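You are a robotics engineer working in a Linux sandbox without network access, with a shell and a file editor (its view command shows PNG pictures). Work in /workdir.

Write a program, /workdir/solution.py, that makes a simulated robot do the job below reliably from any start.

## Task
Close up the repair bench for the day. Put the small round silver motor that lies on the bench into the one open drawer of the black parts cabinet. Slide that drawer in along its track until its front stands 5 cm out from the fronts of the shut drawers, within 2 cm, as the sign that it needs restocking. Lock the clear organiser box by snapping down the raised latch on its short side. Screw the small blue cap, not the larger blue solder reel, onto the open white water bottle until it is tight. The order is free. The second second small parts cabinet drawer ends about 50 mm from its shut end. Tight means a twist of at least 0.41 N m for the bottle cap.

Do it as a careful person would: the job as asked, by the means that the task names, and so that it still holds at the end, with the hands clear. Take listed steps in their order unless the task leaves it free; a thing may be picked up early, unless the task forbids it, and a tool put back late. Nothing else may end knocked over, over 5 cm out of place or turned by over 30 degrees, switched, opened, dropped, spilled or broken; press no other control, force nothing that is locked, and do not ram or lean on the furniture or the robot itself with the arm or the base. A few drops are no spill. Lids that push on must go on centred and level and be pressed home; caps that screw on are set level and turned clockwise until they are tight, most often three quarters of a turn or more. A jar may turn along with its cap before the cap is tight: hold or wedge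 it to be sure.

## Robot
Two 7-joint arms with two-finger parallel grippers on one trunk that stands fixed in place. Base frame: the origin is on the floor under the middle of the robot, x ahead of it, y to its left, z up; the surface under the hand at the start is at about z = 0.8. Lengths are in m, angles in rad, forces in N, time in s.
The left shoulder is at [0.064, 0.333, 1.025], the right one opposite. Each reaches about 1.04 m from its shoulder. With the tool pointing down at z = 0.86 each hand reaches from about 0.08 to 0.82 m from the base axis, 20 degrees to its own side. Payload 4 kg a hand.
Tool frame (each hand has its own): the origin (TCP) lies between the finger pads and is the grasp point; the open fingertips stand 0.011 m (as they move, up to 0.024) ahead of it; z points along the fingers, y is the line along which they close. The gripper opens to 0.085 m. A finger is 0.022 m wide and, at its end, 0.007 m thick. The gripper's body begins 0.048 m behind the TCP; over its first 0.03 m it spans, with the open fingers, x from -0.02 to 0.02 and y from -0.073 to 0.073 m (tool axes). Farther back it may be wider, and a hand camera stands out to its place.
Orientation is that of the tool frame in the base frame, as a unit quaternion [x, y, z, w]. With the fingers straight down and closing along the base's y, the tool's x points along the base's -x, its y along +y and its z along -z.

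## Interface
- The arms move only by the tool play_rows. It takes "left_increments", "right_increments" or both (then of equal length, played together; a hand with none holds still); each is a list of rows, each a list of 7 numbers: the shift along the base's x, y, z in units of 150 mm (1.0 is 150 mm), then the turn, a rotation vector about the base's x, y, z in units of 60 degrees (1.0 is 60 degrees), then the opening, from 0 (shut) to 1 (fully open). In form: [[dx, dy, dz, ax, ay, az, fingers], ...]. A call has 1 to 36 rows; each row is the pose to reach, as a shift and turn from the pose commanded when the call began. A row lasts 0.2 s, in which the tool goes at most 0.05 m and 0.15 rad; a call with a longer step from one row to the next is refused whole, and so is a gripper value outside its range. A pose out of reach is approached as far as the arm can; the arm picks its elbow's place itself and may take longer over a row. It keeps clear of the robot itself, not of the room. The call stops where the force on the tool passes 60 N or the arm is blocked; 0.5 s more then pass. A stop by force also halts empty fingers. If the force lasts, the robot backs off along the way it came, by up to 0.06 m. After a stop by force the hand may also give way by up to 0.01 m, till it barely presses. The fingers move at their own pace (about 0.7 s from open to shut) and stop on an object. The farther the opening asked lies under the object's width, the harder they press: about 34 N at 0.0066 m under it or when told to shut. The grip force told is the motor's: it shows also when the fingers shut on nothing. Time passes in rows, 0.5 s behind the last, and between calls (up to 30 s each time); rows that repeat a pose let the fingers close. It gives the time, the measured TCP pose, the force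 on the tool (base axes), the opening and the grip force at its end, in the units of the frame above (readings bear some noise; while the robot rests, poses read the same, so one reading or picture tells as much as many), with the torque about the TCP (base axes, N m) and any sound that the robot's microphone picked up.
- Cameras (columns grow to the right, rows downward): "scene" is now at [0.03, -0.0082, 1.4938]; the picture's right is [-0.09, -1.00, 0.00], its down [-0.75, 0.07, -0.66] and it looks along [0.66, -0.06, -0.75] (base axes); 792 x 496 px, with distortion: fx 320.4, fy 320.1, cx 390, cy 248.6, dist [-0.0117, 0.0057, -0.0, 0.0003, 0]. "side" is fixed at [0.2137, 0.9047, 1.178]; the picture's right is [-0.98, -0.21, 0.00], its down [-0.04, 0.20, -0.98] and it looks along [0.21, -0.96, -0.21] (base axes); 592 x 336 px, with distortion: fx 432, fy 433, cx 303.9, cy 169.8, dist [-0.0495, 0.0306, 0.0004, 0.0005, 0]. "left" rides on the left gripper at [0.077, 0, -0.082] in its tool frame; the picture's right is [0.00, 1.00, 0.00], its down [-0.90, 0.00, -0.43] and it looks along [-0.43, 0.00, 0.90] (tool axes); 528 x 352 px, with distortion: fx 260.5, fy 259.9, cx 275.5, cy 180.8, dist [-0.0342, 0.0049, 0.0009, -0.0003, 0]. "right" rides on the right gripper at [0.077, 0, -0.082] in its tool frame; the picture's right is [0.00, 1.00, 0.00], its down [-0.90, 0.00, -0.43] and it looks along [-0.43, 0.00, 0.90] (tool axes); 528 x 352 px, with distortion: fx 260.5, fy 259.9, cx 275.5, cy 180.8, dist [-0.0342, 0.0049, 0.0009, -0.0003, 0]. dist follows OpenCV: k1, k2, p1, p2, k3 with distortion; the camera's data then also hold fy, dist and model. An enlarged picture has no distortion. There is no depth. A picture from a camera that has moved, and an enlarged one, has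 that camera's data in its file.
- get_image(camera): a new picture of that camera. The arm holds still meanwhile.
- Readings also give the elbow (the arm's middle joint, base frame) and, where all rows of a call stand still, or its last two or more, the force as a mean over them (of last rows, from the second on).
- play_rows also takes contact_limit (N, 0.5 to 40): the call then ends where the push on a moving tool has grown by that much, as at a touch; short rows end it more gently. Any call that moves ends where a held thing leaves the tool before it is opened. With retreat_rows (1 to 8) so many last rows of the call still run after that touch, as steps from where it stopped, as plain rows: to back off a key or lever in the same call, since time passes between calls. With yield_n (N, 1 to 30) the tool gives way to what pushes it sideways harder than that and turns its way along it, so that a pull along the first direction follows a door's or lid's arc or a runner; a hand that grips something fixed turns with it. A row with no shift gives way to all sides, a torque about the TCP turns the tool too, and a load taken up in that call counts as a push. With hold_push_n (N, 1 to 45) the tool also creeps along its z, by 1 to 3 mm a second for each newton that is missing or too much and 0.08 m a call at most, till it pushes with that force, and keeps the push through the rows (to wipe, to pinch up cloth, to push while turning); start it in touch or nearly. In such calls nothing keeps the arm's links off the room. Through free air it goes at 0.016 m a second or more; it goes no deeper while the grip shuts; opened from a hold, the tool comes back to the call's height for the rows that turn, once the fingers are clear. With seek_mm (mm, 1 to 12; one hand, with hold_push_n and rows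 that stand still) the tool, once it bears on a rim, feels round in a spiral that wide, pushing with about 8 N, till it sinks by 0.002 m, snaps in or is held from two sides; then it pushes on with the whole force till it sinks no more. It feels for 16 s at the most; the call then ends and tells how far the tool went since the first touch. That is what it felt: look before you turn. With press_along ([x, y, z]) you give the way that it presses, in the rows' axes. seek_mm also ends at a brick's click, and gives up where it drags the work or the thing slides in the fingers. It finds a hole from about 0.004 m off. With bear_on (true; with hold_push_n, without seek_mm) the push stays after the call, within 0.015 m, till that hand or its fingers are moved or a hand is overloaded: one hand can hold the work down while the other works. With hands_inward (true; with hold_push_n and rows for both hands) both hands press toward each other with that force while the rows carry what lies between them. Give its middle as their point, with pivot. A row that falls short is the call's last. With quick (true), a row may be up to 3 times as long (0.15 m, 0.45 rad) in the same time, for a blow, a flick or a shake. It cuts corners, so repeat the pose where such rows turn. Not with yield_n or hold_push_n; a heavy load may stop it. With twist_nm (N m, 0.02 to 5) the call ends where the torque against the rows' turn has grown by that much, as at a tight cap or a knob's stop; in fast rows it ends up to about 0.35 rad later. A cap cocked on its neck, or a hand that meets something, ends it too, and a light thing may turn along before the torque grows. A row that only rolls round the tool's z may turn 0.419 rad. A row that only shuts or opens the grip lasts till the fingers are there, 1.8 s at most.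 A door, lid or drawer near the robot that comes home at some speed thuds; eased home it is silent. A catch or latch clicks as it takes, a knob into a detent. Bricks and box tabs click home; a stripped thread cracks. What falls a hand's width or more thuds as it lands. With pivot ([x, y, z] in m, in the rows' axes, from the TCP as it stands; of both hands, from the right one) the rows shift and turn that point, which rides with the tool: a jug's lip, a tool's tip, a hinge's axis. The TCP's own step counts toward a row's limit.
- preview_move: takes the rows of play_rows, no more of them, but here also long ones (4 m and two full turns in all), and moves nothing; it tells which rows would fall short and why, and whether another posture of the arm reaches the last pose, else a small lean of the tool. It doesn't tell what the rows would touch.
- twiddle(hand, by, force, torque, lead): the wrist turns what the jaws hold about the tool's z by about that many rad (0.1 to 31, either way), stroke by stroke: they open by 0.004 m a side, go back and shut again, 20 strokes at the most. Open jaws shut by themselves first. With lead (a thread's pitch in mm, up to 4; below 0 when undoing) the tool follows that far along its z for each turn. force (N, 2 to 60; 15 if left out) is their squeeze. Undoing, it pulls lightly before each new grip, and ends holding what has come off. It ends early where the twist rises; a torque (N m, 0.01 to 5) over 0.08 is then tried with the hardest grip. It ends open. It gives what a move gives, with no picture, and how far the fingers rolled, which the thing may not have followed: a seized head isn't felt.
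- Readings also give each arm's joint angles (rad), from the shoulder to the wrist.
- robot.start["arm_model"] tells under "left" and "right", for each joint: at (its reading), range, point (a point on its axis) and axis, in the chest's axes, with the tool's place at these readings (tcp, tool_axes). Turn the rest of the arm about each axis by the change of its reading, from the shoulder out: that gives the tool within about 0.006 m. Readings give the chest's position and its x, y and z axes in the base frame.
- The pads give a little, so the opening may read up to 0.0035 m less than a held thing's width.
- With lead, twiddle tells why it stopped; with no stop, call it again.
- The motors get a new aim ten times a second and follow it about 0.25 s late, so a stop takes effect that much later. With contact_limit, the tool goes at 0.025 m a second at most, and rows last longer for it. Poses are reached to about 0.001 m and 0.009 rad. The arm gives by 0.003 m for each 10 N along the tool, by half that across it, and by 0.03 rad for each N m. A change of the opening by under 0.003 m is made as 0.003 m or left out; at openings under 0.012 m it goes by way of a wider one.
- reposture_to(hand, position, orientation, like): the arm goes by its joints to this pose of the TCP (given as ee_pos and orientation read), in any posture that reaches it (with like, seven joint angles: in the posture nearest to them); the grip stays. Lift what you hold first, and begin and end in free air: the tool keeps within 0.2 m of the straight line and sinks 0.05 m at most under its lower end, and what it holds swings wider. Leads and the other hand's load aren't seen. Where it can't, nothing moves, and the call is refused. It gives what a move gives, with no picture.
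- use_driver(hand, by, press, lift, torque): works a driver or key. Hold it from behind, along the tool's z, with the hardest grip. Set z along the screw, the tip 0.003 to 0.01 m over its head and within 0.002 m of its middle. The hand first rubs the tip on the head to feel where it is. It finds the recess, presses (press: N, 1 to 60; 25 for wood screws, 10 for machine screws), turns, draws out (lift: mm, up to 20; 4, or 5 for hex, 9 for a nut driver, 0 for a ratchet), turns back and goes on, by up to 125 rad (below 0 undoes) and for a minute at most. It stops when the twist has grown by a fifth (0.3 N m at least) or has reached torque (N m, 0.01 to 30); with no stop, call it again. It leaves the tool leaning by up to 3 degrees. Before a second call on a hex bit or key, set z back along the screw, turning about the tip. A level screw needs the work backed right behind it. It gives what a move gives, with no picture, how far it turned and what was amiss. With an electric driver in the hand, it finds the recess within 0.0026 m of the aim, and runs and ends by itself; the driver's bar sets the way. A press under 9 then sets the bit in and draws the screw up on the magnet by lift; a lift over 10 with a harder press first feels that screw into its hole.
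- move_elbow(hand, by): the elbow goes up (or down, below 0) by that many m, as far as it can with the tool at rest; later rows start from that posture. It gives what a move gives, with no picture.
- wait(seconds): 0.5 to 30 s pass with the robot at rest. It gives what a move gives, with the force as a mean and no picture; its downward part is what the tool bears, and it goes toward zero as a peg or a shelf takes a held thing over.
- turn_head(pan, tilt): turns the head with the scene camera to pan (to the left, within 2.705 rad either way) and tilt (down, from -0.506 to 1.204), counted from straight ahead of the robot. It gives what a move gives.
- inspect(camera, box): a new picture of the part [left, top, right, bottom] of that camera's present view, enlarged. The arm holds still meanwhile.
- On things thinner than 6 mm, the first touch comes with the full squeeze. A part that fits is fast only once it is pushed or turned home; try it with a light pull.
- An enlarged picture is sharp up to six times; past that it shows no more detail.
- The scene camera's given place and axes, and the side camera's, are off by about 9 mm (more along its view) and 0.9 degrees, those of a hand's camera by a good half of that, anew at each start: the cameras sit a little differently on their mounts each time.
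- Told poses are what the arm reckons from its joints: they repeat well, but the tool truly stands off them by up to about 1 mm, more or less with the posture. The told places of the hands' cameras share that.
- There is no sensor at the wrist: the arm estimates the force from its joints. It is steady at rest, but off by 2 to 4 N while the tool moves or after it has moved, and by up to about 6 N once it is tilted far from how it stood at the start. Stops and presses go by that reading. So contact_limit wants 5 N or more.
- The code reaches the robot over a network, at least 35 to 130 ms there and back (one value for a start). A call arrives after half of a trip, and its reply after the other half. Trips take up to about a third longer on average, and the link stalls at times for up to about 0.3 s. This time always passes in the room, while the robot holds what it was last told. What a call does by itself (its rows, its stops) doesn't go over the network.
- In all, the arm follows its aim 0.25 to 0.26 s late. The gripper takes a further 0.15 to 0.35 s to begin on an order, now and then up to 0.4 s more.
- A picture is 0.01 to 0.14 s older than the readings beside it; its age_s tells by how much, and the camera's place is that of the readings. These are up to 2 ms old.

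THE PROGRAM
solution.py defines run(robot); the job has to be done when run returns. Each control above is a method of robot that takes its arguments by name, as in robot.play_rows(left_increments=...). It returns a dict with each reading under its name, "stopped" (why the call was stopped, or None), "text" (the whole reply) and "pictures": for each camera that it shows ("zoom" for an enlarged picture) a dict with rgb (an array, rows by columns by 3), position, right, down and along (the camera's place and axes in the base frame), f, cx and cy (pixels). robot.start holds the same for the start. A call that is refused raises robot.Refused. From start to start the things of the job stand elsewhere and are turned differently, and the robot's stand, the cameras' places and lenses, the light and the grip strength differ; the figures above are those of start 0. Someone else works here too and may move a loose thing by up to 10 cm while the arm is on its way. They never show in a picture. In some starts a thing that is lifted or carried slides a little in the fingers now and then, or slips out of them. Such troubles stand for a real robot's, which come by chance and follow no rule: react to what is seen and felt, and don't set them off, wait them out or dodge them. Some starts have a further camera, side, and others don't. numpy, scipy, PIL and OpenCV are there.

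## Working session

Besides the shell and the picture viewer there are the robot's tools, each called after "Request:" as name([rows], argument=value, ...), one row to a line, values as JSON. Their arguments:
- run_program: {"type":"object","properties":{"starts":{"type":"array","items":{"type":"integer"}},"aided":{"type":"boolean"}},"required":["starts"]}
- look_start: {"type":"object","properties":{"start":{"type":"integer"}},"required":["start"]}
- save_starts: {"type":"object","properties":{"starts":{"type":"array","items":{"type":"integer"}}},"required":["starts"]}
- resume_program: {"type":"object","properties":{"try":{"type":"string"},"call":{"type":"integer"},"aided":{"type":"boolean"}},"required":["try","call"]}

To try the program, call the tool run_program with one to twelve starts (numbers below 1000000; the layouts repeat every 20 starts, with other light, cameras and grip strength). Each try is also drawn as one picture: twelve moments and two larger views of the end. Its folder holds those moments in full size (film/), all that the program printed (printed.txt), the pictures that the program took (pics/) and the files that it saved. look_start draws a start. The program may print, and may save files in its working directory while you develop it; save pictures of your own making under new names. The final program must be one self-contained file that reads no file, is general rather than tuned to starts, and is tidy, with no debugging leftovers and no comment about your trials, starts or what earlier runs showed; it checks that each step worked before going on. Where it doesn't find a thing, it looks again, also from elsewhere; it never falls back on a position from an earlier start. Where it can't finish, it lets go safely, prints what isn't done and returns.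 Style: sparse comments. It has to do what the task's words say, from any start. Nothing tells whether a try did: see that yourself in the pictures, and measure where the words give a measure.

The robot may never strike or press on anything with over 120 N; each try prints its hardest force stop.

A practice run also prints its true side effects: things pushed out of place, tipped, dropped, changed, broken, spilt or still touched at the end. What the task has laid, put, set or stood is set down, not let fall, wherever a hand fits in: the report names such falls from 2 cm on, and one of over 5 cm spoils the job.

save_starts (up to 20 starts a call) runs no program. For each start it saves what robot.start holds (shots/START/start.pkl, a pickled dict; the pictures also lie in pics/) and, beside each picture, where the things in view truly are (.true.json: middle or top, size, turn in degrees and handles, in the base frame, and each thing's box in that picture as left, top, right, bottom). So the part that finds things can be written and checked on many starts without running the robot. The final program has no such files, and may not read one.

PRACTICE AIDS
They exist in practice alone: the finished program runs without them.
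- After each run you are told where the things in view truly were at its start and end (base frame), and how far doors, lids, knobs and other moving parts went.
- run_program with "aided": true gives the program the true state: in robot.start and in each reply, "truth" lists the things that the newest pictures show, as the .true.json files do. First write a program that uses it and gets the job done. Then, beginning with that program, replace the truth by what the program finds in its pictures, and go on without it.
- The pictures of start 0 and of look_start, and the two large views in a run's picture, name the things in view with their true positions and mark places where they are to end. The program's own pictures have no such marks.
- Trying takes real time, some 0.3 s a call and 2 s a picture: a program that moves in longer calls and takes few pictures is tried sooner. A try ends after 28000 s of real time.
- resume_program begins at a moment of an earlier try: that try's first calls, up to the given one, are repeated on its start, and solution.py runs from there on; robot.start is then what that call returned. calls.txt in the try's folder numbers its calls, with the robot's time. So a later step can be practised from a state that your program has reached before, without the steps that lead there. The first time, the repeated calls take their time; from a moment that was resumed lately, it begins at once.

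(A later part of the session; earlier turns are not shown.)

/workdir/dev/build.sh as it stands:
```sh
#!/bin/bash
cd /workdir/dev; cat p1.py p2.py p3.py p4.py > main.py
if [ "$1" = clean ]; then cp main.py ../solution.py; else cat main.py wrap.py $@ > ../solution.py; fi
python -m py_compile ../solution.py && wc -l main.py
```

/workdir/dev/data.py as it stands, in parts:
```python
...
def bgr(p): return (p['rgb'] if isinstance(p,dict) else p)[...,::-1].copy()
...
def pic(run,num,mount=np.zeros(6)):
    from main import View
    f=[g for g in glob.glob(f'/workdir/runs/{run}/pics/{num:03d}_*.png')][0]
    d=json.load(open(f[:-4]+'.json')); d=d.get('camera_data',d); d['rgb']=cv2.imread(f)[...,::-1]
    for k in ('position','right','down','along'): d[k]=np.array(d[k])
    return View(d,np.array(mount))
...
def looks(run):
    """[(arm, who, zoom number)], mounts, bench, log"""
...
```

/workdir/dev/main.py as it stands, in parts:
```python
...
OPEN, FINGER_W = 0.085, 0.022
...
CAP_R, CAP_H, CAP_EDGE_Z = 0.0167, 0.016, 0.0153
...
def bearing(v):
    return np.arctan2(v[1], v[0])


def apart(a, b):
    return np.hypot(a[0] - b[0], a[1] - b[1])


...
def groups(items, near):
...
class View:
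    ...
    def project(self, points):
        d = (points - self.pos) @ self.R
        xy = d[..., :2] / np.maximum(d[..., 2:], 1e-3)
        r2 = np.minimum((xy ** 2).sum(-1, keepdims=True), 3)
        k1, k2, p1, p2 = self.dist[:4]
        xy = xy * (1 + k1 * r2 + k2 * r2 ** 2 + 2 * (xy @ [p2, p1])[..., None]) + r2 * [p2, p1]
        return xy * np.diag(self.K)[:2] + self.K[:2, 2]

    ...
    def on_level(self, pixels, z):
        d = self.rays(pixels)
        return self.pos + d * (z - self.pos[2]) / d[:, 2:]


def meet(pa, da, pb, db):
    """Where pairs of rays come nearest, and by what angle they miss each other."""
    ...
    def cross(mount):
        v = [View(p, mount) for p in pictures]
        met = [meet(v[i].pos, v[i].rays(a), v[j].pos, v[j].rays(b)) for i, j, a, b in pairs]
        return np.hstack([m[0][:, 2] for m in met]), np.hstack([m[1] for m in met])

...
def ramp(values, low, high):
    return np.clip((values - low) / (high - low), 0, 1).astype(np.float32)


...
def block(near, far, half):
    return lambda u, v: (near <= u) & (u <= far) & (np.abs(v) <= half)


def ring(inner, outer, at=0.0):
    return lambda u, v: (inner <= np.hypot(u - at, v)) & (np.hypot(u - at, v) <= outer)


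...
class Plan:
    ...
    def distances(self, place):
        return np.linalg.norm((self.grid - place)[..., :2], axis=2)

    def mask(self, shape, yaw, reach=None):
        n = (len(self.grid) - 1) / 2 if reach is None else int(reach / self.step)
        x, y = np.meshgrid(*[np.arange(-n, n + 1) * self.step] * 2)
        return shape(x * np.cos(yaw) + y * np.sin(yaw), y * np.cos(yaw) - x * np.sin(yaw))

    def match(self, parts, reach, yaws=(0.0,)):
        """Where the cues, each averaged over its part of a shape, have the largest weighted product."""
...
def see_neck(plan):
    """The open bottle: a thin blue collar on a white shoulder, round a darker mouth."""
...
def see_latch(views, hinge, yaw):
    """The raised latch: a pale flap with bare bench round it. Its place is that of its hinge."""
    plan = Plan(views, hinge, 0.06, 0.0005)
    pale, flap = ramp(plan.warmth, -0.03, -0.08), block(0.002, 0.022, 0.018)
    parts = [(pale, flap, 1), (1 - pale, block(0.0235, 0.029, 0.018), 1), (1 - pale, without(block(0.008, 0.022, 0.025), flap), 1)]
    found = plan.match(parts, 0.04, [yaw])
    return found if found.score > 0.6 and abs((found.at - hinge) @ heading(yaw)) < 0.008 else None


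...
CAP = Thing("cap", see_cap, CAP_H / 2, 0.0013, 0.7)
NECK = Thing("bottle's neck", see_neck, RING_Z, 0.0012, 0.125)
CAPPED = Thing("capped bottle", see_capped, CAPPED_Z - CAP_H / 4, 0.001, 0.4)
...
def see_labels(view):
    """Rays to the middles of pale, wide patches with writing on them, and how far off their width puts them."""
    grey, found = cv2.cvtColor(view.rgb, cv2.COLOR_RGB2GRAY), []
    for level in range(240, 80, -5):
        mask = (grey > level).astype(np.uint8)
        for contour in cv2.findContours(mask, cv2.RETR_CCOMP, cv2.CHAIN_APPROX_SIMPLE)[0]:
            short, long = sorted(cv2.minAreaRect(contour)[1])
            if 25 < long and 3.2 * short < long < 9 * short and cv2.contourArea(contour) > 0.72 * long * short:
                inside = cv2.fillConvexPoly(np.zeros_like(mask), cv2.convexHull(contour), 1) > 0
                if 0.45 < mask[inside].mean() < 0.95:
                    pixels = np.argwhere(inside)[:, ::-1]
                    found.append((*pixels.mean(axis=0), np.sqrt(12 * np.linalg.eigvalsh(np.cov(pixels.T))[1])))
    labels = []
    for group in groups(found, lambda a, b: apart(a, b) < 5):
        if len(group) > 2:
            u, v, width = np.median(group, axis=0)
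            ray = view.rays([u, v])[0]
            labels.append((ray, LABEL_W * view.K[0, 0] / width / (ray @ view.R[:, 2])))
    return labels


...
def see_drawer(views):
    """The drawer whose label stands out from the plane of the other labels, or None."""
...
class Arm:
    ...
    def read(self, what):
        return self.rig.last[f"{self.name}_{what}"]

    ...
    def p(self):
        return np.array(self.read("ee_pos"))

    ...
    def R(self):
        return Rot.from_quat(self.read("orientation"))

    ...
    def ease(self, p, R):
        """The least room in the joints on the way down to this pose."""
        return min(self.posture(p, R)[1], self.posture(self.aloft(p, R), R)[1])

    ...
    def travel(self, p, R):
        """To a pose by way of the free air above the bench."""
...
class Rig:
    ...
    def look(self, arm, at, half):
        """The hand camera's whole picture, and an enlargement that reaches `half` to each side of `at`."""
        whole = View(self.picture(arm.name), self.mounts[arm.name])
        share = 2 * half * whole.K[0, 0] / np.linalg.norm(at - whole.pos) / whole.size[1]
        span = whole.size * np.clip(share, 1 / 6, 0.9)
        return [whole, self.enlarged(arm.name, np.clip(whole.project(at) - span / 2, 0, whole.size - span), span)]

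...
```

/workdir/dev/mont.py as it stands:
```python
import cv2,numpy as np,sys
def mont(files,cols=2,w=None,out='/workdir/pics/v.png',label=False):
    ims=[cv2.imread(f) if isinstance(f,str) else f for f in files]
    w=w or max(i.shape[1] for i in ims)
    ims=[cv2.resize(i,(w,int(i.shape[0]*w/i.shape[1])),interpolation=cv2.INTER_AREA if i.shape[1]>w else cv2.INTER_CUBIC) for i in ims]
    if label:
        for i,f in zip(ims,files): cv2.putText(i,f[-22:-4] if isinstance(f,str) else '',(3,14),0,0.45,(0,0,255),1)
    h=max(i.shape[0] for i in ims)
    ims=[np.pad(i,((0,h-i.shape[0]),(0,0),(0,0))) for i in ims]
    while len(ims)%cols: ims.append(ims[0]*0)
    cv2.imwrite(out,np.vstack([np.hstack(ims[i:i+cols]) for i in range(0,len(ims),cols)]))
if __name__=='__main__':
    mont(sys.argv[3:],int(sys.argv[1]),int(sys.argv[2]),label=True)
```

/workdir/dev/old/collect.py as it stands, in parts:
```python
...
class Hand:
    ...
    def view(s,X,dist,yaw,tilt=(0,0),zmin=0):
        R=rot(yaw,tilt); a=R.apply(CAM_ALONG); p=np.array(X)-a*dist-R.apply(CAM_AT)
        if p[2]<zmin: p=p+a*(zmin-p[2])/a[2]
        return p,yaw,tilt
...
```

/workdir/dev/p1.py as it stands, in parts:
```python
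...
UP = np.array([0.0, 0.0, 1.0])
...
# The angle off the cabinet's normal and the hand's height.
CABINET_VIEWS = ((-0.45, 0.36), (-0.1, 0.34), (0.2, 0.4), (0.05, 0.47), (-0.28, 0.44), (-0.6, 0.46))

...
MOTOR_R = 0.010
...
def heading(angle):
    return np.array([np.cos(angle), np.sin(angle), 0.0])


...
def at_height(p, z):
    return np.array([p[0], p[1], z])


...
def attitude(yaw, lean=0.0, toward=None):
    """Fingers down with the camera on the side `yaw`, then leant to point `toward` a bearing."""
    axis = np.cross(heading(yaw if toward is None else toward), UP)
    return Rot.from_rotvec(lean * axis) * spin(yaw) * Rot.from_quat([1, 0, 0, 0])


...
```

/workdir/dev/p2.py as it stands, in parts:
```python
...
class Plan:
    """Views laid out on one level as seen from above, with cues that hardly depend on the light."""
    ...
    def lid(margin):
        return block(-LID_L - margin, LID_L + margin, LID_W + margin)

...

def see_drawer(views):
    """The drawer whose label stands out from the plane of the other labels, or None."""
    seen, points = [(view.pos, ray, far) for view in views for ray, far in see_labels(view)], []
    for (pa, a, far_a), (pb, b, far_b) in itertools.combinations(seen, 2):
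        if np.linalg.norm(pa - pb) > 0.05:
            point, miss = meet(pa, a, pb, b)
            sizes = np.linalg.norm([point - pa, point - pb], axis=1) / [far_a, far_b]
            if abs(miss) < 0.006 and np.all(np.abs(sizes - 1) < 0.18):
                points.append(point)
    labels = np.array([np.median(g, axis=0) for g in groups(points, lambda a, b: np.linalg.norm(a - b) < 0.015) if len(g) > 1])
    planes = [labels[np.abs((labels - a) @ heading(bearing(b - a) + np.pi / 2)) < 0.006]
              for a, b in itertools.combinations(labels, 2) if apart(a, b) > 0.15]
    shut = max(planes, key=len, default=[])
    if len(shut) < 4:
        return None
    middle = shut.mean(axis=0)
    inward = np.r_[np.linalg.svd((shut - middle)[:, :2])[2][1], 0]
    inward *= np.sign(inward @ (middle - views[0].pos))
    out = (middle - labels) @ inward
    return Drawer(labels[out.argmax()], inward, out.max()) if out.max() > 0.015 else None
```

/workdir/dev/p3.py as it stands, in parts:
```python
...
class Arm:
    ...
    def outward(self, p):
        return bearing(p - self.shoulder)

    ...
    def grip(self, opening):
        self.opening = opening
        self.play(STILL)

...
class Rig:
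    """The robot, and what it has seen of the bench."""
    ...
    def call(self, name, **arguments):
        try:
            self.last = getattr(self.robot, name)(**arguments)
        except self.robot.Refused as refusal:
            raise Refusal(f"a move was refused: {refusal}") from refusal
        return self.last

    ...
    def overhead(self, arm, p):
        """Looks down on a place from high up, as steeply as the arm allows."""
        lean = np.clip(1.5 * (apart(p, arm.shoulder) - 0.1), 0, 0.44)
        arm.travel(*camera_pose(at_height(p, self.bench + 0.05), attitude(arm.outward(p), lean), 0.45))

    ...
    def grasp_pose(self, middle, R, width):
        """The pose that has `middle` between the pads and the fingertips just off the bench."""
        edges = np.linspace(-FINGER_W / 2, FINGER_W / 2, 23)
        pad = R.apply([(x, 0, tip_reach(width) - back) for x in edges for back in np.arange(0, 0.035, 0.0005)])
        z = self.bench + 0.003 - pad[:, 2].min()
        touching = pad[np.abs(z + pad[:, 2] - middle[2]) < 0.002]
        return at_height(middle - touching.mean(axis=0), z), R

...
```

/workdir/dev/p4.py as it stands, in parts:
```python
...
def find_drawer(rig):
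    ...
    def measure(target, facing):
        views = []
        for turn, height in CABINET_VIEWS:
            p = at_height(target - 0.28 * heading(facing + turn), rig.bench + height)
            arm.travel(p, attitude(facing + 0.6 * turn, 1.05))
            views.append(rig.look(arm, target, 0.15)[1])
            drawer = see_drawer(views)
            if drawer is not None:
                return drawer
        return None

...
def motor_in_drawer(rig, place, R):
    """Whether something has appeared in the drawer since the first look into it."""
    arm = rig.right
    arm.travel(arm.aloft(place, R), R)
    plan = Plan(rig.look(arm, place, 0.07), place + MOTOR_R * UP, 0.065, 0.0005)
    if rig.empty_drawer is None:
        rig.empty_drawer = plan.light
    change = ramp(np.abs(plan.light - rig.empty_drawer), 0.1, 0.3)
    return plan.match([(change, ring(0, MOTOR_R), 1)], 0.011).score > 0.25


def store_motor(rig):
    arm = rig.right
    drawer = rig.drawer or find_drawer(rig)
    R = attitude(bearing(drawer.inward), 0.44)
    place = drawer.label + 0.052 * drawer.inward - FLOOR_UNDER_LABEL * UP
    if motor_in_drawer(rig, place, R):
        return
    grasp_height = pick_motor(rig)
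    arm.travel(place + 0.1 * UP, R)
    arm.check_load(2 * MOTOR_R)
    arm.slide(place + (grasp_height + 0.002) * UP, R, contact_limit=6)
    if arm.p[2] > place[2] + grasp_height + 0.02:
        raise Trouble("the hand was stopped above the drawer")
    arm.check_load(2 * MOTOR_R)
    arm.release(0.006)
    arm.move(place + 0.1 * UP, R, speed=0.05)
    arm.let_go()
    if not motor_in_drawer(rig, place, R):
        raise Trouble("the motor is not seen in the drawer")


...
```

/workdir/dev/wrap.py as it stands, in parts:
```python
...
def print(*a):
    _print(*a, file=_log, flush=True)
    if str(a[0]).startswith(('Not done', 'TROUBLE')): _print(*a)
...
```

View /workdir/pics/v.png

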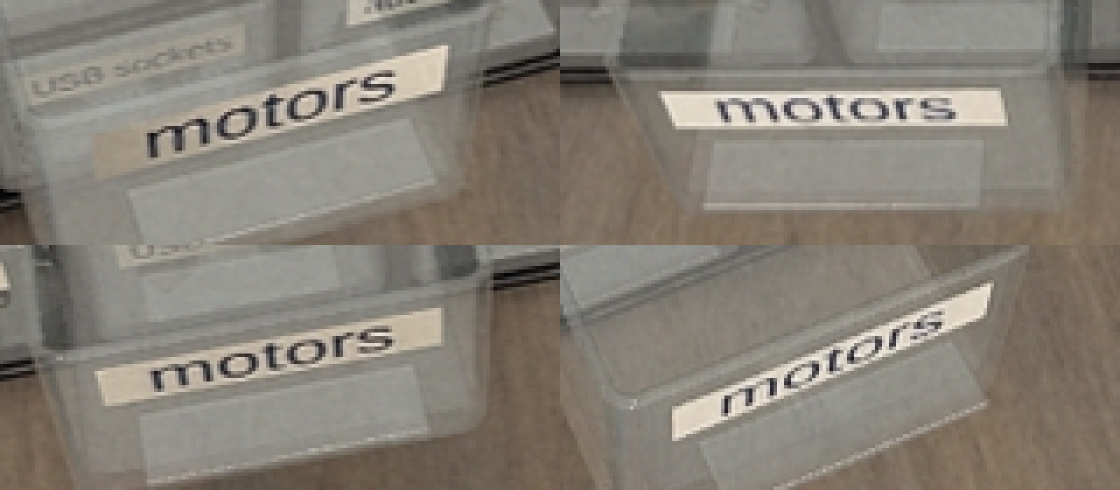

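```bash
cd /workdir/dev; sed -i 's/3.2 \* short < long < 9 \* short/3.2 * short < long < 14 * short/' p2.py; ./build.sh; cat > t_drawer.py <<'E'
import sys,itertools
from data import *
import main as M
import functools
orig=M.see_labels; cache={}
M.see_labels=lambda v: cache[id(v)] if id(v) in cache else cache.setdefault(id(v),orig(v))
keep=[]
for f in sorted(glob.glob('/workdir/runs/01[79]*/log.txt')+glob.glob('/workdir/runs/02[48]*/log.txt')):
    run=f.split('/')[-2]
    L,mounts,bench,log=looks(run)
    names=sorted((int(p.split('/')[-1].split('_')[0]),p.split('_')[-1][:-4]) for p in glob.glob(f'/workdir/runs/{run}/pics/*.png'))
    pairs=[b[0] for a,b,c in zip(names,names[1:],names[2:]+[(0,'')]) if a[1] in('right','left') and b[1]=='zoom' and c[1]!='zoom']
    L=[(a,w,n) for (a,w,_),n in zip(L+[(0,0,0)]*0,pairs)]
    sets=[];cur=[]
    for (arm,who,n),res in zip([l for l in L if l[1]=='measure'],re.findall(r'see_drawer (.*)',log)):
        cur.append(n)
        if res!='None' or len(cur)==6: sets.append(cur);cur=[]
    out=[]
    for s in sets[:3]:
        V=[pic(run,n,mounts['right']) for n in s]; keep+=V
        for k in range(3,len(V)+1):
            d=M.see_drawer(V[:k])
            if d: break
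        out.append(f"{k}/{len(s)} "+(f"{d.out*1000:.0f} y{d.label[1]*1000:.0f} z{d.label[2]*1000:.0f}" if d else 'NONE'))
    print(run[4:],' | '.join(out),flush=True)
E
timeout 570 python t_drawer.py
```

```text
1199 main.py
start41 4/4 125 y-232 z1004 | 3/3 124 y-232 z1004 | 4/4 49 y-232 z1004
start42 4/4 126 y-230 z1004 | 3/3 125 y-230 z1005 | 3/3 50 y-230 z1004
start43 4/4 124 y-281 z1002 | 3/3 124 y-281 z1003 | 3/3 51 y-282 z1003
start44 4/4 123 y-282 z1004 | 3/3 124 y-281 z1004 | 3/3 52 y-282 z1003
start45 3/3 124 y-280 z1005 | 3/3 123 y-281 z1005 | 3/3 48 y-282 z1000
start46 4/4 123 y-280 z1002 | 3/3 125 y-281 z1004 | 3/3 51 y-281 z1004
start47 4/4 123 y-281 z1008 | 3/3 124 y-281 z1007 | 3/3 51 y-282 z1005
start48 4/4 122 y-331 z1006 | 3/3 124 y-331 z1006 | 3/3 51 y-332 z1007
start49 4/4 123 y-282 z1007 | 3/5 126 y-282 z1006 | 3/3 51 y-282 z1007
start50 4/4 124 y-332 z1004 | 3/3 125 y-332 z1003 | 3/3 49 y-332 z1003
start51 3/3 126 y-332 z1004 | 3/3 125 y-332 z1005 | 3/3 51 y-332 z1004
start52 4/5 123 y-281 z1000 | 3/3 126 y-282 z1003 | 3/3 49 y-282 z1003
start53 4/4 124 y-231 z1002 | 3/3 125 y-231 z1003 | 3/3 50 y-231 z1003
start54 4/4 124 y-281 z1005 | 3/3 124 y-282 z1004 | 3/3 48 y-282 z1000
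start29 3/3 125 y-280 z1006 | 3/3 125 y-280 z1006 | 3/3 52 y-281 z1006
start68 4/4 124 y-332 z1004 | 3/3 125 y-332 z1005 | 3/3 51 y-332 z1004
start72 3/3 123 y-281 z1005 | 3/3 125 y-282 z1005 | 3/3 51 y-282 z1006
start73 4/4 123 y-235 z1008 | 3/3 124 y-234 z1005 | 3/3 53 y-234 z1005
start74 4/4 125 y-281 z1002 | 3/3 126 y-282 z1003 | 3/3 48 y-282 z1003
start76 4/4 127 y-284 z1002 | 3/3 126 y-283 z1003 | 3/3 47 y-283 z1002
start77 3/3 124 y-330 z1004 | 3/3 125 y-330 z1004 | 3/3 51 y-330 z1005
start78 3/3 124 y-280 z1005 | 3/3 125 y-281 z1004 | 3/3 50 y-281 z1003
start79 4/4 124 y-283 z1004 | 3/3 124 y-283 z1005 | 3/3 50 y-283 z1005
start90 3/3 125 y-332 z1004 | 3/3 125 y-333 z1003 | 3/3 50 y-333 z1003
start93 4/4 123 y-233 z1003 | 3/3 125 y-233 z1003 | 3/3 51 y-233 z1004
start95 5/6 123 y-281 z996 | 5/6 128 y-281 z996 | 5/6 129 y-280 z1011
```

```bash
cd /workdir/dev; cat > t_lab3.py <<'E'
import sys,itertools
from data import *
import main as M
run='028_start95'
L,mounts,bench,log=looks(run); print(mounts,bench)
P=np.array([0.76,-0.282,1.004]); R=[]
for n in (112,116,121,125,130,134):
    v=pic(run,n,mounts['right']); d=P-v.pos; D=np.linalg.norm(d); d/=D
    for ray,far in M.see_labels(v):
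        if np.linalg.norm(ray-d)<0.035: print(n,(ray-d)*D*1000,round(far/D,2)); R.append((n,v.pos,ray,far))
for a,b in itertools.combinations(R,2):
    p,m=M.meet(a[1],a[2],b[1],b[2]); print(a[0],b[0],(p-P)*1000,round(float(m),4),round(np.linalg.norm(a[1]-b[1]),3))
E
python t_lab3.py
```

```text
{'left': array([0.01, 0.  , 0.01, 0.01, 0.  , 0.01]), 'right': array([-0.  , -0.  , -0.01, -0.  ,  0.01,  0.  ])} 0.7999499999999999
116 [2.07 5.28 2.7 ] 0.86
121 [2.38 0.91 2.01] 0.98
121 [-8.58 -1.84 -6.39] 1.21
125 [2.34 0.69 1.48] 0.97
130 [2.01 1.53 1.1 ] 0.96
134 [1.55 1.4  0.29] 0.99
116 121 [ 12.28   7.16 -10.65] -0.0042 0.108
116 121 [-9.68 -0.84  6.71] -0.0311 0.108
116 125 [ 4.72  3.73 -1.44] -0.0084 0.138
116 130 [-5.25  2.67 12.28] -0.0046 0.113
116 134 [-2.34  3.89  8.44] -0.0021 0.191
121 121 [-208.65 -130.57  308.47] 1.0 0.0
121 125 [0.98 0.09 3.97] 0.0002 0.082
121 130 [2.66 1.42 0.83] 0.0016 0.146
121 134 [1.93 1.31 1.33] 0.0028 0.24
121 125 [ 21.65  12.51 -43.67] -0.0177 0.082
121 130 [  3.92   2.   -14.61] -0.0213 0.146
121 134 [  1.41   0.16 -12.57] -0.0183 0.24
125 130 [ 4.01  1.45 -1.93] 0.0008 0.102
125 134 [2.33 1.11 0.15] 0.0023 0.192
130 134 [1.01 1.71 2.27] 0.0011 0.098/workdir/dev/main.py:157: RuntimeWarning: invalid value encountered in scalar divide
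  miss = (n @ (pb - pa)) / np.sqrt(nn) / np.hypot(s, t)
```

```bash
cd /workdir/dev; python - <<'E'
s=open('p2.py').read()
a=s.index('def see_drawer'); b=s.index('    planes = [labels')
new='''def place_labels(views):
    """The places of the labels on which at least three views agree."""
    seen = [(view.pos, ray, far) for view in views for ray, far in see_labels(view)]

    def votes(point):
        return sum(np.linalg.norm(np.cross(point - pos, ray)) < 0.006 * far and abs((point - pos) @ ray / far - 1) < 0.18
                   for pos, ray, far in seen)

    met = [meet(pa, a, pb, b) for (pa, a, _), (pb, b, _) in itertools.combinations(seen, 2) if np.linalg.norm(pa - pb) > 0.05]
    points = sorted((point for point, miss in met if abs(miss) < 0.006 and votes(point) >= 3), key=votes, reverse=True)
    return np.array([np.median(group, axis=0) for group in groups(points, lambda a, b: np.linalg.norm(a - b) < 0.025)])


def see_drawer(views):
    """The drawer whose label stands out from the plane of the other labels, or None."""
    labels = place_labels(views)
'''
open('p2.py','w').write(s[:a]+new+s[b:])
E
./build.sh; timeout 570 python t_drawer.py
```

```text
1205 main.py
start41 4/4 125 y-232 z1004 | 3/3 124 y-232 z1004 | 4/4 49 y-232 z1004
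start42 4/4 126 y-230 z1004 | 3/3 125 y-230 z1005 | 3/3 50 y-230 z1004
start43 4/4 124 y-281 z1002 | 3/3 124 y-281 z1003 | 3/3 51 y-282 z1003
start44 4/4 123 y-282 z1004 | 3/3 123 y-281 z1005 | 3/3 52 y-282 z1003
start45 3/3 124 y-280 z1005 | 3/3 122 y-281 z1005 | 3/3 48 y-282 z1000
start46 4/4 119 y-280 z1002 | 3/3 125 y-281 z1004 | 3/3 51 y-281 z1004
start47 4/4 124 y-281 z1008 | 3/3 125 y-281 z1007 | 3/3 51 y-282 z1005
start48 4/4 120 y-331 z1006 | 3/3 124 y-331 z1006 | 3/3 51 y-332 z1007
start49 4/4 123 y-282 z1007 | 3/5 126 y-282 z1006 | 3/3 51 y-282 z1007
start50 4/4 124 y-332 z1004 | 3/3 125 y-332 z1003 | 3/3 49 y-332 z1003
start51 3/3 125 y-332 z1004 | 3/3 125 y-332 z1005 | 3/3 51 y-332 z1004
start52 4/5 124 y-281 z1000 | 3/3 126 y-282 z1003 | 3/3 49 y-282 z1003
start53 4/4 124 y-231 z1002 | 3/3 125 y-231 z1003 | 3/3 50 y-231 z1003
start54 4/4 124 y-281 z1005 | 3/3 124 y-282 z1004 | 3/3 47 y-283 z1000
start29 3/3 125 y-280 z1006 | 3/3 125 y-280 z1006 | 3/3 52 y-281 z1006
start68 4/4 125 y-332 z1004 | 3/3 125 y-332 z1005 | 3/3 51 y-332 z1004
start72 3/3 121 y-281 z1005 | 3/3 125 y-282 z1005 | 3/3 51 y-282 z1006
start73 4/4 119 y-235 z1008 | 3/3 124 y-234 z1005 | 3/3 53 y-234 z1005
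start74 4/4 124 y-281 z1002 | 3/3 126 y-282 z1003 | 3/3 48 y-282 z1003
start76 4/4 128 y-284 z1002 | 3/3 126 y-283 z1003 | 3/3 47 y-283 z1002
start77 3/3 124 y-330 z1004 | 3/3 125 y-330 z1004 | 3/3 51 y-330 z1005
start78 3/3 125 y-280 z1005 | 3/3 125 y-281 z1004 | 3/3 50 y-281 z1003
start79 4/4 124 y-283 z1004 | 3/3 124 y-283 z1005 | 3/3 50 y-283 z1005
start90 3/3 126 y-332 z1005 | 3/3 125 y-333 z1003 | 3/3 50 y-333 z1003
start93 4/4 123 y-233 z1003 | 3/3 125 y-233 z1003 | 3/3 51 y-233 z1004
start95 5/6 124 y-281 z1005 | 5/6 125 y-281 z1004 | 5/6 125 y-281 z1004
```

```bash
cd /workdir/dev; python - <<'E'
s=open('p2.py').read()
s=s.replace("np.linalg.norm(a - b) < 0.025)])","np.linalg.norm(a - b) < 0.012)])")
open('p2.py','w').write(s)
s=open('p1.py').read()
s=s.replace("CABINET_VIEWS = ((-0.45, 0.36), (-0.1, 0.34), (0.2, 0.4), (0.05, 0.47), (-0.28, 0.44), (-0.6, 0.46))",
"CABINET_VIEWS = ((-0.45, 0.36), (-0.1, 0.34), (0.2, 0.4), (0.05, 0.47), (-0.28, 0.44), (-0.6, 0.46),\n                 (-0.28, 0.34), (0.1, 0.34), (0.35, 0.46))")
open('p1.py','w').write(s)
s=open('p4.py').read()
s=s.replace('''            p = at_height(target - 0.28 * heading(facing + turn), rig.bench + height)
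            arm.travel(p, attitude(facing + 0.6 * turn, 1.05))
''','''            p = at_height(target - 0.28 * heading(facing + turn), rig.bench + height)
            R = attitude(facing + 0.6 * turn, 1.05)
            if arm.ease(p, R) < 0.05:
                continue
            arm.travel(p, R)
''')
s=s.replace("Plan(rig.look(arm, place, 0.07), place + MOTOR_R * UP, 0.065, 0.0005)","Plan(rig.look(arm, place, 0.08), place + MOTOR_R * UP, 0.075, 0.0005)")
open('p4.py','w').write(s)
E
./build.sh; timeout 570 python t_drawer.py | awk '{print $1,$2,$3,$5,"|",$8,"|",$13}' | tr '\n' ';'; cd ../runs; ls 028_start79/pics | grep png | sed -n '52,72p' | tr '\n' ' '
```

```text
1209 main.py
start41 4/4 125 z1004 | 124 | 49;start42 4/4 126 z1004 | 125 | 50;start43 4/4 124 z1002 | 124 | 51;start44 4/4 125 z1004 | 123 | 52;start45 3/3 124 z1005 | 122 | 48;start46 4/4 124 z1002 | 125 | 51;start47 4/4 123 z1008 | 125 | 51;start48 4/4 124 z1006 | 124 | 51;start49 4/4 125 z1007 | 126 | 51;start50 4/4 124 z1004 | 125 | 49;start51 3/3 125 z1004 | 125 | 51;start52 4/5 124 z1000 | 126 | 49;start53 4/4 124 z1002 | 125 | 50;start54 4/4 124 z1005 | 124 | 47;start29 3/3 125 z1006 | 125 | 52;start68 4/4 125 z1004 | 125 | 51;start72 3/3 121 z1005 | 125 | 51;start73 4/4 119 z1008 | 124 | 53;start74 4/4 125 z1002 | 126 | 48;start76 4/4 128 z1002 | 126 | 47;start77 3/3 124 z1004 | 125 | 51;start78 3/3 125 z1005 | 125 | 50;start79 4/4 124 z1004 | 124 | 50;start90 3/3 126 z1005 | 125 | 50;start93 4/4 123 z1003 | 125 | 51;start95 5/6 119 z1005 | 125 | 124;158_zoom.png 166_right.png 167_zoom.png 170_right.png 171_zoom.png 175_right.png 176_zoom.png 188_right.png 189_zoom.png 192_right.png 193_zoom.png 197_right.png 198_zoom.png 205_left.png 206_zoom.png 210_left.png 211_zoom.png 215_left.png 216_zoom.png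 217_left.png 222_left.png 
```

```bash
cd /workdir/dev; python - <<'E'
from data import *
import main as M
ims=[]
for run in ('028_start79','028_start77','024_start72'):
    L,mounts,bench,log=looks(run)
    ns=[n for a,w,n in L if w=='motor_in_drawer']
    ims+=[bgr(pic(run,n).rgb) for n in (ns[0],ns[-1])]
mont([ims[0],ims[2],ims[4],ims[1],ims[3],ims[5]],3,420)
E
```

```text
(no output)
```

View /workdir/pics/v.png

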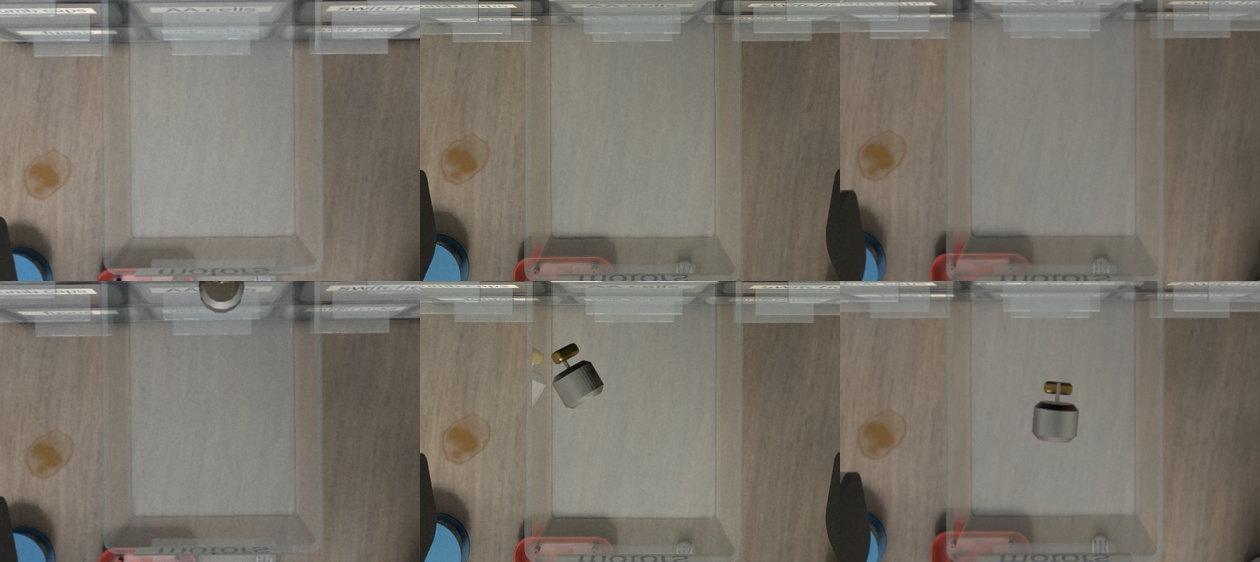

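```bash
cd /workdir/dev; python - <<'E'
s=open('p4.py').read()
a=s.index('    plan = Plan(rig.look(arm, place, 0.08)'); b=s.index('def store_motor')
new='''    middle = place + 0.015 * rig.drawer.inward + MOTOR_R * UP
    plan = Plan(rig.look(arm, middle, 0.08), middle, 0.08, 0.0005)
    if rig.empty_drawer is None:
        rig.empty_drawer = plan.light
    inside = plan.mask(block(-0.065, 0.08, 0.04), bearing(rig.drawer.inward))
    change = ramp(np.abs(plan.light - rig.empty_drawer) * inside, 0.1, 0.3)
    return plan.match([(change, ring(0, MOTOR_R), 1)], 0.011).score > 0.25


'''
open('p4.py','w').write(s[:a]+new+s[b:])
E
./build.sh; cat > stats.py <<'E'
import sys,glob,re
for f in sorted(sum([glob.glob(f'/workdir/runs/{p}/log.txt') for p in sys.argv[1:]],[])):
    t=open(f).read()
    def over(name): # first score after an overhead look
        return ' '.join(x for x in re.findall(r'locate t=[\d.]+\n(?:   spot bottle.*\n)??   spot '+name+r' ([\d.]+)[^\n]*[^O]\n',t))
    print(f.split('/')[-2][4:],'neck',over("bottle's neck")[:4],'box',over('organiser box'),'latch',' '.join(re.findall(r'see_latch ([\d.]+)',t)),'motor',over('motor'),'cap',over('cap'),'in',' '.join(re.findall(r'motor_in_drawer \w+ ([\d.]+)',t)),'tw',' '.join(re.findall(r'turn_cap twist ([-\d.]+)',t)),'seek',t.count('seek_mm'),'T',t.count('TROUBLE'))
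E
python stats.py '024*' '028*' | cut -c1-210
```

```text
1211 main.py
start29 neck 0.42 box 0.39 0.42 latch 0.27 0.88 0.88 0.27 0.54 0.26 0.58 motor 0.70 cap 1.00 in 0.00 0.89 tw 0.02 0.62 seek 0 T 0
start68 neck 0.45 box 0.45 0.46 latch 0.31 0.89 0.89 0.30 0.50 0.23 0.59 motor 0.71 0.76 0.76 cap 1.00 in 0.00 0.01 0.08 0.73 tw 0.69 seek 0 T 2
start72 neck 0.33 box 0.47 0.47 latch 0.26 0.87 0.88 0.25 0.52 0.24 0.58 motor 0.56 0.41 0.43 cap 1.00 in 0.00 0.12 0.09 0.62 tw 0.66 seek 0 T 2
start73 neck 0.38 box 0.46 0.48 latch 0.25 0.89 0.91 0.26 0.53 0.25 0.57 motor 0.42 0.43 0.43 0.41 0.42 0.43 cap 1.00 in 0.00 0.03 0.06 0.05 0.03 0.12 tw 0.64 seek 0 T 6
start74 neck 0.45 box 0.38 0.39 latch 0.28 0.87 0.86 0.27 0.48 0.24 0.59 motor 0.48 cap 1.00 1.00 in 0.00 0.71 tw 0.73 seek 0 T 0
start76 neck 0.70 box 0.35 0.36 latch 0.29 0.88 0.85 0.30 0.49 0.24 0.59 motor 0.65 0.67 0.66 cap 1.00 in 0.00 0.01 0.03 0.67 tw 0.57 seek 0 T 3
start77 neck 0.25 box 0.45 0.45 latch 0.28 0.88 0.88 0.27 0.54 0.26 0.58 motor 0.56 cap 1.00 in 0.00 0.69 tw 0.64 seek 0 T 0
start78 neck 0.19 box 0.41 0.43 latch 0.26 0.87 0.85 0.26 0.50 0.23 0.59 motor 0.42 cap 1.00 in 0.00 0.61 tw 0.78 seek 0 T 0
start79 neck 0.29 box 0.41 0.43 latch 0.27 0.89 0.86 0.27 0.50 0.24 0.59 motor 0.65 cap 1.00 in 0.00 0.26 tw 0.67 seek 0 T 1
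start90 neck 0.29 box 0.45 0.46 latch 0.26 0.88 0.86 0.26 0.54 0.24 0.59 motor 0.72 cap 1.00 in 0.00 0.63 tw 0.69 seek 0 T 0
start93 neck 0.44 box 0.39 0.40 latch 0.23 0.88 0.88 0.23 0.48 0.25 0.58 motor 0.42 cap 1.00 in 0.00 0.89 tw 0.60 seek 1 T 0
start95 neck 0.37 box 0.38 0.38 latch 0.27 0.89 0.89 0.28 0.44 0.22 0.58 motor  cap 1.00 in  tw 0.89 seek 0 T 12
```

```bash
cd /workdir/dev; grep see_latch ../runs/028_start77/log.txt; cat > t_neck.py <<'E'
import sys
from data import *
import main as M
def parts_of(see,plan):
    got=[]; m=plan.match
    plan.match=lambda parts,reach,yaws=(0.0,): (got.append((parts,reach)),m(parts,reach,yaws))[1]
    r=see(plan); plan.match=m
    parts,reach=got[0]; n=int(reach/plan.step); i,j=np.unravel_index(plan.distances(r.at).argmin(),plan.light.shape)
    return r,[cue[i-n:i+n+1,j-n:j+n+1][plan.mask(part,r.yaw,reach)].mean()**w for cue,part,w in parts]
ims=[]
for f in sorted(sum([glob.glob(f'/workdir/runs/{p}/log.txt') for p in sys.argv[1:]],[])):
    run=f.split('/')[-2]; L,mounts,bench,log=looks(run)
    names=sorted((int(p.split('/')[-1].split('_')[0]),p.split('_')[-1][:-4]) for p in glob.glob(f'/workdir/runs/{run}/pics/*.png'))
    a,b=[(a[0],b[0]) for a,b,c in zip(names,names[1:],names[2:]+[(0,'')]) if a[1]=='left' and b[1]=='zoom' and c[1]!='zoom'][0]
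    V=[pic(run,n,mounts['left']) for n in (a,b)]
    c=V[1].on_level(V[1].size/2,bench+M.RING_Z)[0]
    r,vals=parts_of(M.see_neck,M.Plan(V,c,0.15,0.0012))
    second=M.see_neck(M.Plan(V,c,0.25,0.0012,skip=[r.at]))
    print(run[4:],f"{r.score:.2f} false {second.score:.2f}",np.array(vals),(r.at-c)[:2])
    ims.append(cv2.getRectSubPix(bgr(V[1].rgb),(150,150),tuple(map(float,V[1].project(r.at)))))
mont(ims,6,220)
E
python t_neck.py '024*' '028*'
```

```text
   see_latch 0.28 [0.558  0.512  0.8475]
   see_latch 0.88 [0.545  0.276  0.8475]
   see_latch 0.88 [0.547  0.277  0.8475]
   see_latch 0.27 [0.558  0.5125 0.8475]
   see_latch 0.54 [0.5445 0.2885 0.8475]
   see_latch 0.26 [0.558  0.513  0.8475]
   see_latch 0.58 [0.5445 0.2865 0.8475]
start29 0.36 false 0.04 [1.   0.95 1.   0.83 0.96 0.94 0.69 0.74] [-0.02 -0.01]
start68 0.44 false 0.03 [1.   0.95 1.   0.91 0.96 0.8  0.7  0.95] [-0.02  0.01]
start72 0.34 false 0.02 [1.   0.95 1.   0.87 0.98 0.86 0.55 0.88] [ 0.02 -0.01]
start73 0.38 false 0.02 [0.99 0.94 1.   0.85 0.97 0.92 0.66 0.81] [-0.   -0.01]
start74 0.43 false 0.04 [1.   0.95 1.   0.92 0.94 0.75 0.74 0.95] [-0.01  0.  ]
start76 0.67 false 0.02 [1.   0.94 1.   0.87 0.92 0.95 0.97 0.96] [0.01 0.  ]
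start77 0.23 false 0.05 [1.   0.94 1.   0.85 0.62 0.86 0.86 0.65] [ 0.01 -0.01]
start78 0.20 false 0.01 [1.   0.92 1.   0.59 0.97 0.77 0.55 0.9 ] [ 0.   -0.02]
start79 0.29 false 0.05 [1.   0.94 1.   0.86 0.73 0.58 0.88 0.95] [-0.    0.01]
start90 0.28 false 0.05 [1.   0.96 1.   0.85 0.94 0.83 0.54 0.83] [-0.02 -0.01]
start93 0.44 false 0.01 [1.   0.94 1.   0.9  0.99 0.84 0.67 0.93] [-0.    0.01]
start95 0.36 false 0.02 [1.   0.96 1.   0.85 0.99 0.84 0.59 0.91] [-0.    0.01]
```

View /workdir/pics/v.png

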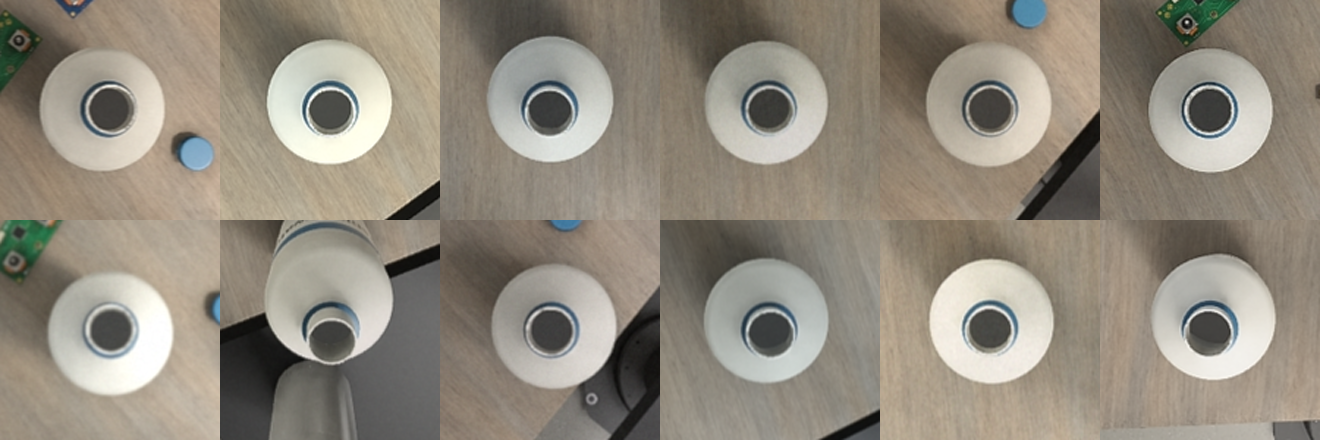

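```bash
cd /workdir/dev; sed -i 's/RING_Z, 0.0012, 0.125)/RING_Z, 0.0012, 0.11)/; s/return found if found.score > 0.6 and/return found if found.score > 0.7 and/' p2.py; ./build.sh; awk 'length>120{print FILENAME":"FNR": "$0}' p1.py p2.py p3.py p4.py; python - <<'E'
import ast,re
s=open('/workdir/dev/main.py').read()
names=set(re.findall(r'def (\w+)',s))|set(re.findall(r'\b([A-Z][A-Z_]+)\b',s))
print([n for n in names if len(re.findall(r'\b'+n+r'\b',s))<2])
E
python -m pyflakes main.py 2>&1 | head
```

```text
1211 main.py
p2.py:39:             cv2.remap(view.rgb, view.project(self.grid).astype(np.float32), None, cv2.INTER_LINEAR, rgb, cv2.BORDER_TRANSPARENT)
p2.py:110:     parts = [(plain, ring(0, 0.012), 3), (1 - white, ring(0, 0.015), 0.3), (plain, ring(0.02, 0.03), 3), (white, ring(0.02, 0.038), 1)]
p2.py:117:     return plan.match([(plan.blue, ring(0, CAP_R), 1), (1 - plan.blue, ring(0.02, 0.026), 1), (white, ring(0.02, 0.03), 1)], 0.031)
p2.py:126:     parts = [(lines, without(lid(0.002), lid(-0.002)), 1), (plan.grey, lid(0), 1), (plan.bare, without(lid(0.02), lid(0.008)), 1)]
p2.py:134:     parts = [(pale, flap, 1), (1 - pale, block(0.0235, 0.029, 0.018), 1), (1 - pale, without(block(0.008, 0.022, 0.025), flap), 1)]
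p2.py:230:         return sum(np.linalg.norm(np.cross(point - pos, ray)) < 0.006 * far and abs((point - pos) @ ray / far - 1) < 0.18
p2.py:233:     met = [meet(pa, a, pb, b) for (pa, a, _), (pb, b, _) in itertools.combinations(seen, 2) if np.linalg.norm(pa - pb) > 0.05]
p3.py:343:             return [self.grasp_pose(middle, attitude(yaw + skew, lean), width) for lean, yaw in choices for skew in skews]
p4.py:172:         middle, yaws = cap.at, arm.outward(cap.at) + np.array(sorted(np.arange(-2.4, 2.5, 0.2), key=lambda a: abs(a - 1)))
['CHAIN_APPROX_SIMPLE', 'run', 'TM_CCORR', 'SIFT', 'MORPH_TOPHAT', 'TCP', 'RETR_CCOMP', 'BORDER_TRANSPARENT']
python3.13: No module named pyflakes
```

```bash
cd /workdir/dev; python - <<'E'
def sub(f,pairs):
    s=open(f).read()
    for a,b in pairs:
        assert s.count(a)==1,(f,a)
        s=s.replace(a,b)
    open(f,'w').write(s)
sub('p2.py',[
("            cv2.remap(view.rgb, view.project(self.grid).astype(np.float32), None, cv2.INTER_LINEAR, rgb, cv2.BORDER_TRANSPARENT)",
 "            pixels = view.project(self.grid).astype(np.float32)\n            cv2.remap(view.rgb, pixels, None, cv2.INTER_LINEAR, rgb, cv2.BORDER_TRANSPARENT)"),
("(1 - white, ring(0, 0.015), 0.3), (plain, ring(0.02, 0.03), 3), (white","(1 - white, ring(0, 0.015), 0.3),\n             (plain, ring(0.02, 0.03), 3), (white"),
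("    return plan.match([(plan.blue, ring(0, CAP_R), 1), (1 - plan.blue, ring(0.02, 0.026), 1), (white, ring(0.02, 0.03), 1)], 0.031)",
 "    parts = [(plan.blue, ring(0, CAP_R), 1), (1 - plan.blue, ring(0.02, 0.026), 1), (white, ring(0.02, 0.03), 1)]\n    return plan.match(parts, 0.031)"),
("(plan.grey, lid(0), 1), (plan.bare","(plan.grey, lid(0), 1),\n             (plan.bare"),
("0.029, 0.018), 1), (1 - pale, without","0.029, 0.018), 1),\n             (1 - pale, without"),
("        return sum(np.linalg.norm(np.cross(point - pos, ray)) < 0.006 * far and abs((point - pos) @ ray / far - 1) < 0.18\n                   for pos, ray, far in seen)",
 "        ways = [((point - pos) / far, ray) for pos, ray, far in seen]\n        return sum(np.linalg.norm(np.cross(way, ray)) < 0.006 and abs(way @ ray - 1) < 0.18 for way, ray in ways)"),
("in itertools.combinations(seen, 2) if np.linalg.norm(pa - pb) > 0.05]","in itertools.combinations(seen, 2) if apart(pa, pb) > 0.05]"),
("    points = sorted((point for point, miss in met if abs(miss) < 0.006 and votes(point) >= 3), key=votes, reverse=True)",
 "    points = sorted((p for p, miss in met if abs(miss) < 0.006 and votes(p) >= 3), key=votes, reverse=True)"),
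])
sub('p3.py',[("            return [self.grasp_pose(middle, attitude(yaw + skew, lean), width) for lean, yaw in choices for skew in skews]",
"            return [self.grasp_pose(middle, attitude(yaw + s, lean), width) for lean, yaw in choices for s in skews]")])
sub('p4.py',[("        middle, yaws = cap.at, arm.outward(cap.at) + np.array(sorted(np.arange(-2.4, 2.5, 0.2), key=lambda a: abs(a - 1)))",
"        turns = sorted(np.arange(-2.4, 2.5, 0.2), key=lambda a: abs(a - 1))\n        middle, yaws = cap.at, arm.outward(cap.at) + np.array(turns)")])
E
cat > x_drop.py <<'E'
def run(robot):
    rig = Rig(robot); arm = rig.right; arm.opening = 0
    p = np.array([*DROP, 1.14])
    arm.travel(p, arm.R); arm.grip(OPEN); rig.call("wait", seconds=3)
    rig.overhead(arm, p); rig.look(arm, at_height(p, 0.81), 0.15)
    print("TROUBLE", [(t["name"], t["middle"]) for t in robot.get_image(camera="right")["truth"] if "motor" in t["name"]])
E
echo "DROP=(0.53,-0.14)" > x_par.py; ./build.sh x_drop.py x_par.py; grep -n "" ../runs/028_start90/calls.txt | sed -n '118,142p' | cut -d: -f2 | tr '\n' ';'; grep "play_ r" ../runs/028_start90/log.txt | head -2 | cut -c1-100
```

```text
1217 main.py
118 237.9 s play_rows;119 241.2 s play_rows;120 247.2 s play_rows;121 249.1 s play_rows;122 250.5 s play_rows;123 252.5 s play_rows;124 253.5 s play_rows;125 253.6 s get_image;126 253.7 s inspect;127 254.7 s play_rows;128 257.4 s reposture_to;129 258.3 s play_rows;130 259.3 s play_rows;131 265.1 s reposture_to;132 266.1 s play_rows;133 266.1 s get_image;134 266.2 s inspect;135 269.3 s reposture_to;136 270.3 s play_rows;137 270.4 s get_image;138 270.5 s inspect;139 279.7 s reposture_to;140 280.7 s play_rows;141 280.8 s get_image;142 280.9 s inspect;   t=226 play_ r {'contact_limit': 10} p=[ 0.3245 -0.0121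  0.827 ] w=0.0361 F=[1.7, 0.2, 0.4] Tz=0.0
   t=241 play_ r {'contact_limit': 6} p=[ 0.7613 -0.332   0.9991] w=0.0204 F=[0.2, -1.1, -0.3] Tz=0.
```

```bash
sed -n '111,118p' /workdir/runs/028_start90/calls.txt | tr '\n' ';'
```

```text
111 222.7 s play_rows;112 223.8 s play_rows;113 225.8 s play_rows;114 227.4 s play_rows;115 229.0 s play_rows;116 231.4 s play_rows;117 236.6 s reposture_to;118 237.9 s play_rows;
```

Request:
resume_program(try="028_start90", call=116, aided=true)

```text
start 90: the program crashed; ended at 245 s after 9 calls; force stops 0; side effects: none; picture: runs/029_start90/film.png
truly, at the start (base frame, m): rumble motor middle [0.331, -0.014, 0.81], turned -40.0 degrees; second second small parts cabinet drawer inside top [0.787, -0.332, 0.958], turned -90.0 degrees; second second small parts cabinet drawer middle [0.785, -0.332, 0.975], slid to 0.1248 (shut 0.0, open 0.125); organiser latch middle [0.597, 0.265, 0.845], turned to 80.0 degrees (shut 0.0, open 80.0); water bottle middle [0.36, 0.169, 0.914], turned -122.0 degrees; bottle cap middle [0.32, -0.09, 0.808], turned -90.0 degrees; circuit board middle [0.53, -0.14, 0.809], turned -90.0 degrees
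truly, at the end (base frame, m): rumble motor middle [0.655, -0.033, 0.81], turned 138.0 degrees; second second small parts cabinet drawer inside top [0.787, -0.332, 0.958], turned -90.0 degrees; second second small parts cabinet drawer middle [0.785, -0.332, 0.975], slid to 0.1248 (shut 0.0, open 0.125); organiser latch middle [0.597, 0.276, 0.833], turned to -0.0 degrees (shut 0.0, open 80.0); water bottle middle [0.36, 0.169, 0.914], turned -122.0 degrees; direction pad middle [0.527, 0.502, 0.806], turned -90.0 degrees; compartment divider middle [0.54, 0.457, 0.821], turned -90.0 degrees; flex film bag middle [0.559, 0.432, 0.841], its own corners [[0.534, 0.469, 0.842], [0.538, 0.392, 0.837], [0.577, 0.402, 0.842], [0.586, 0.466, 0.841]], 100% lying open; circuit board middle [0.53, -0.14, 0.809], turned -90.0 degrees; spray bottle trigger middle [0.615, -0.488, 1.025], turned to -0.0 degrees (shut 0.0, open 20.0); direction pad middle [0.544, 0.476, 0.806], turned -65.0 degrees; flex film bag middle [0.566, 0.423, 0.84], its own corners [[0.531, 0.474, 0.841], [0.534, 0.377, 0.835], [0.598, 0.374, 0.841], [0.602, 0.467, 0.837]], 100% lying open; rear cover middle [0.53, -0.28, 0.808], turned -101.0 degrees; solder reel middle [0.65, -0.18, 0.812], turned -90.0 degrees; organiser lid middle [0.587, 0.397, 0.849], turned to -0.0 degrees (shut 0.0, open 185.0); circuit board middle [0.53, -0.01, 0.809], turned -82.0 degrees
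truly, parts that move: second second small parts cabinet drawer slides from 0 (shut) to 125 (open) mm: 124.8 at the start, 124.8 to 124.8 on the way, 124.8 at the end; organiser latch turns from 0 (shut) to 80 (open) degrees: 80 at the start, -0 to 80 on the way, -0 at the end; spray bottle trigger turns from 0 (shut) to 20 (open) degrees: -0 at the start, -0 to -0 on the way, -0 at the end; organiser lid turns from 0 (shut) to 185 (open) degrees: -0 at the start, -0 to -0 on the way, -0 at the end; top left small parts cabinet drawer slides from 0 (shut) to 125 (open) mm: 0 at the start, 0 to 0 on the way, 0 at the end; top second small parts cabinet drawer slides from 0 (shut) to 125 (open) mm: 0 at the start, 0 to 0 on the way, 0 at the end; second left small parts cabinet drawer slides from 0 (shut) to 125 (open) mm: 0 at the start, 0 to 0 on the way, 0 at the end; top third small parts cabinet drawer slides from 0 (shut) to 125 (open) mm: 0 at the start, 0 to 0 on the way, 0 at the end
Traceback (most recent call last):
  File "solution.py", line 1290, in run
    print("TROUBLE", [(t["name"], t["middle"]) for t in robot.get_image(camera="right")["truth"] if "motor" in t["name"]])
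                                  ~^^^^^^^^^^
KeyError: 'middle'
```

```bash
cd /workdir/dev; echo "DROP=(0.53,-0.28)" > x_par.py; ./build.sh x_drop.py x_par.py
```

```text
1217 main.py
```

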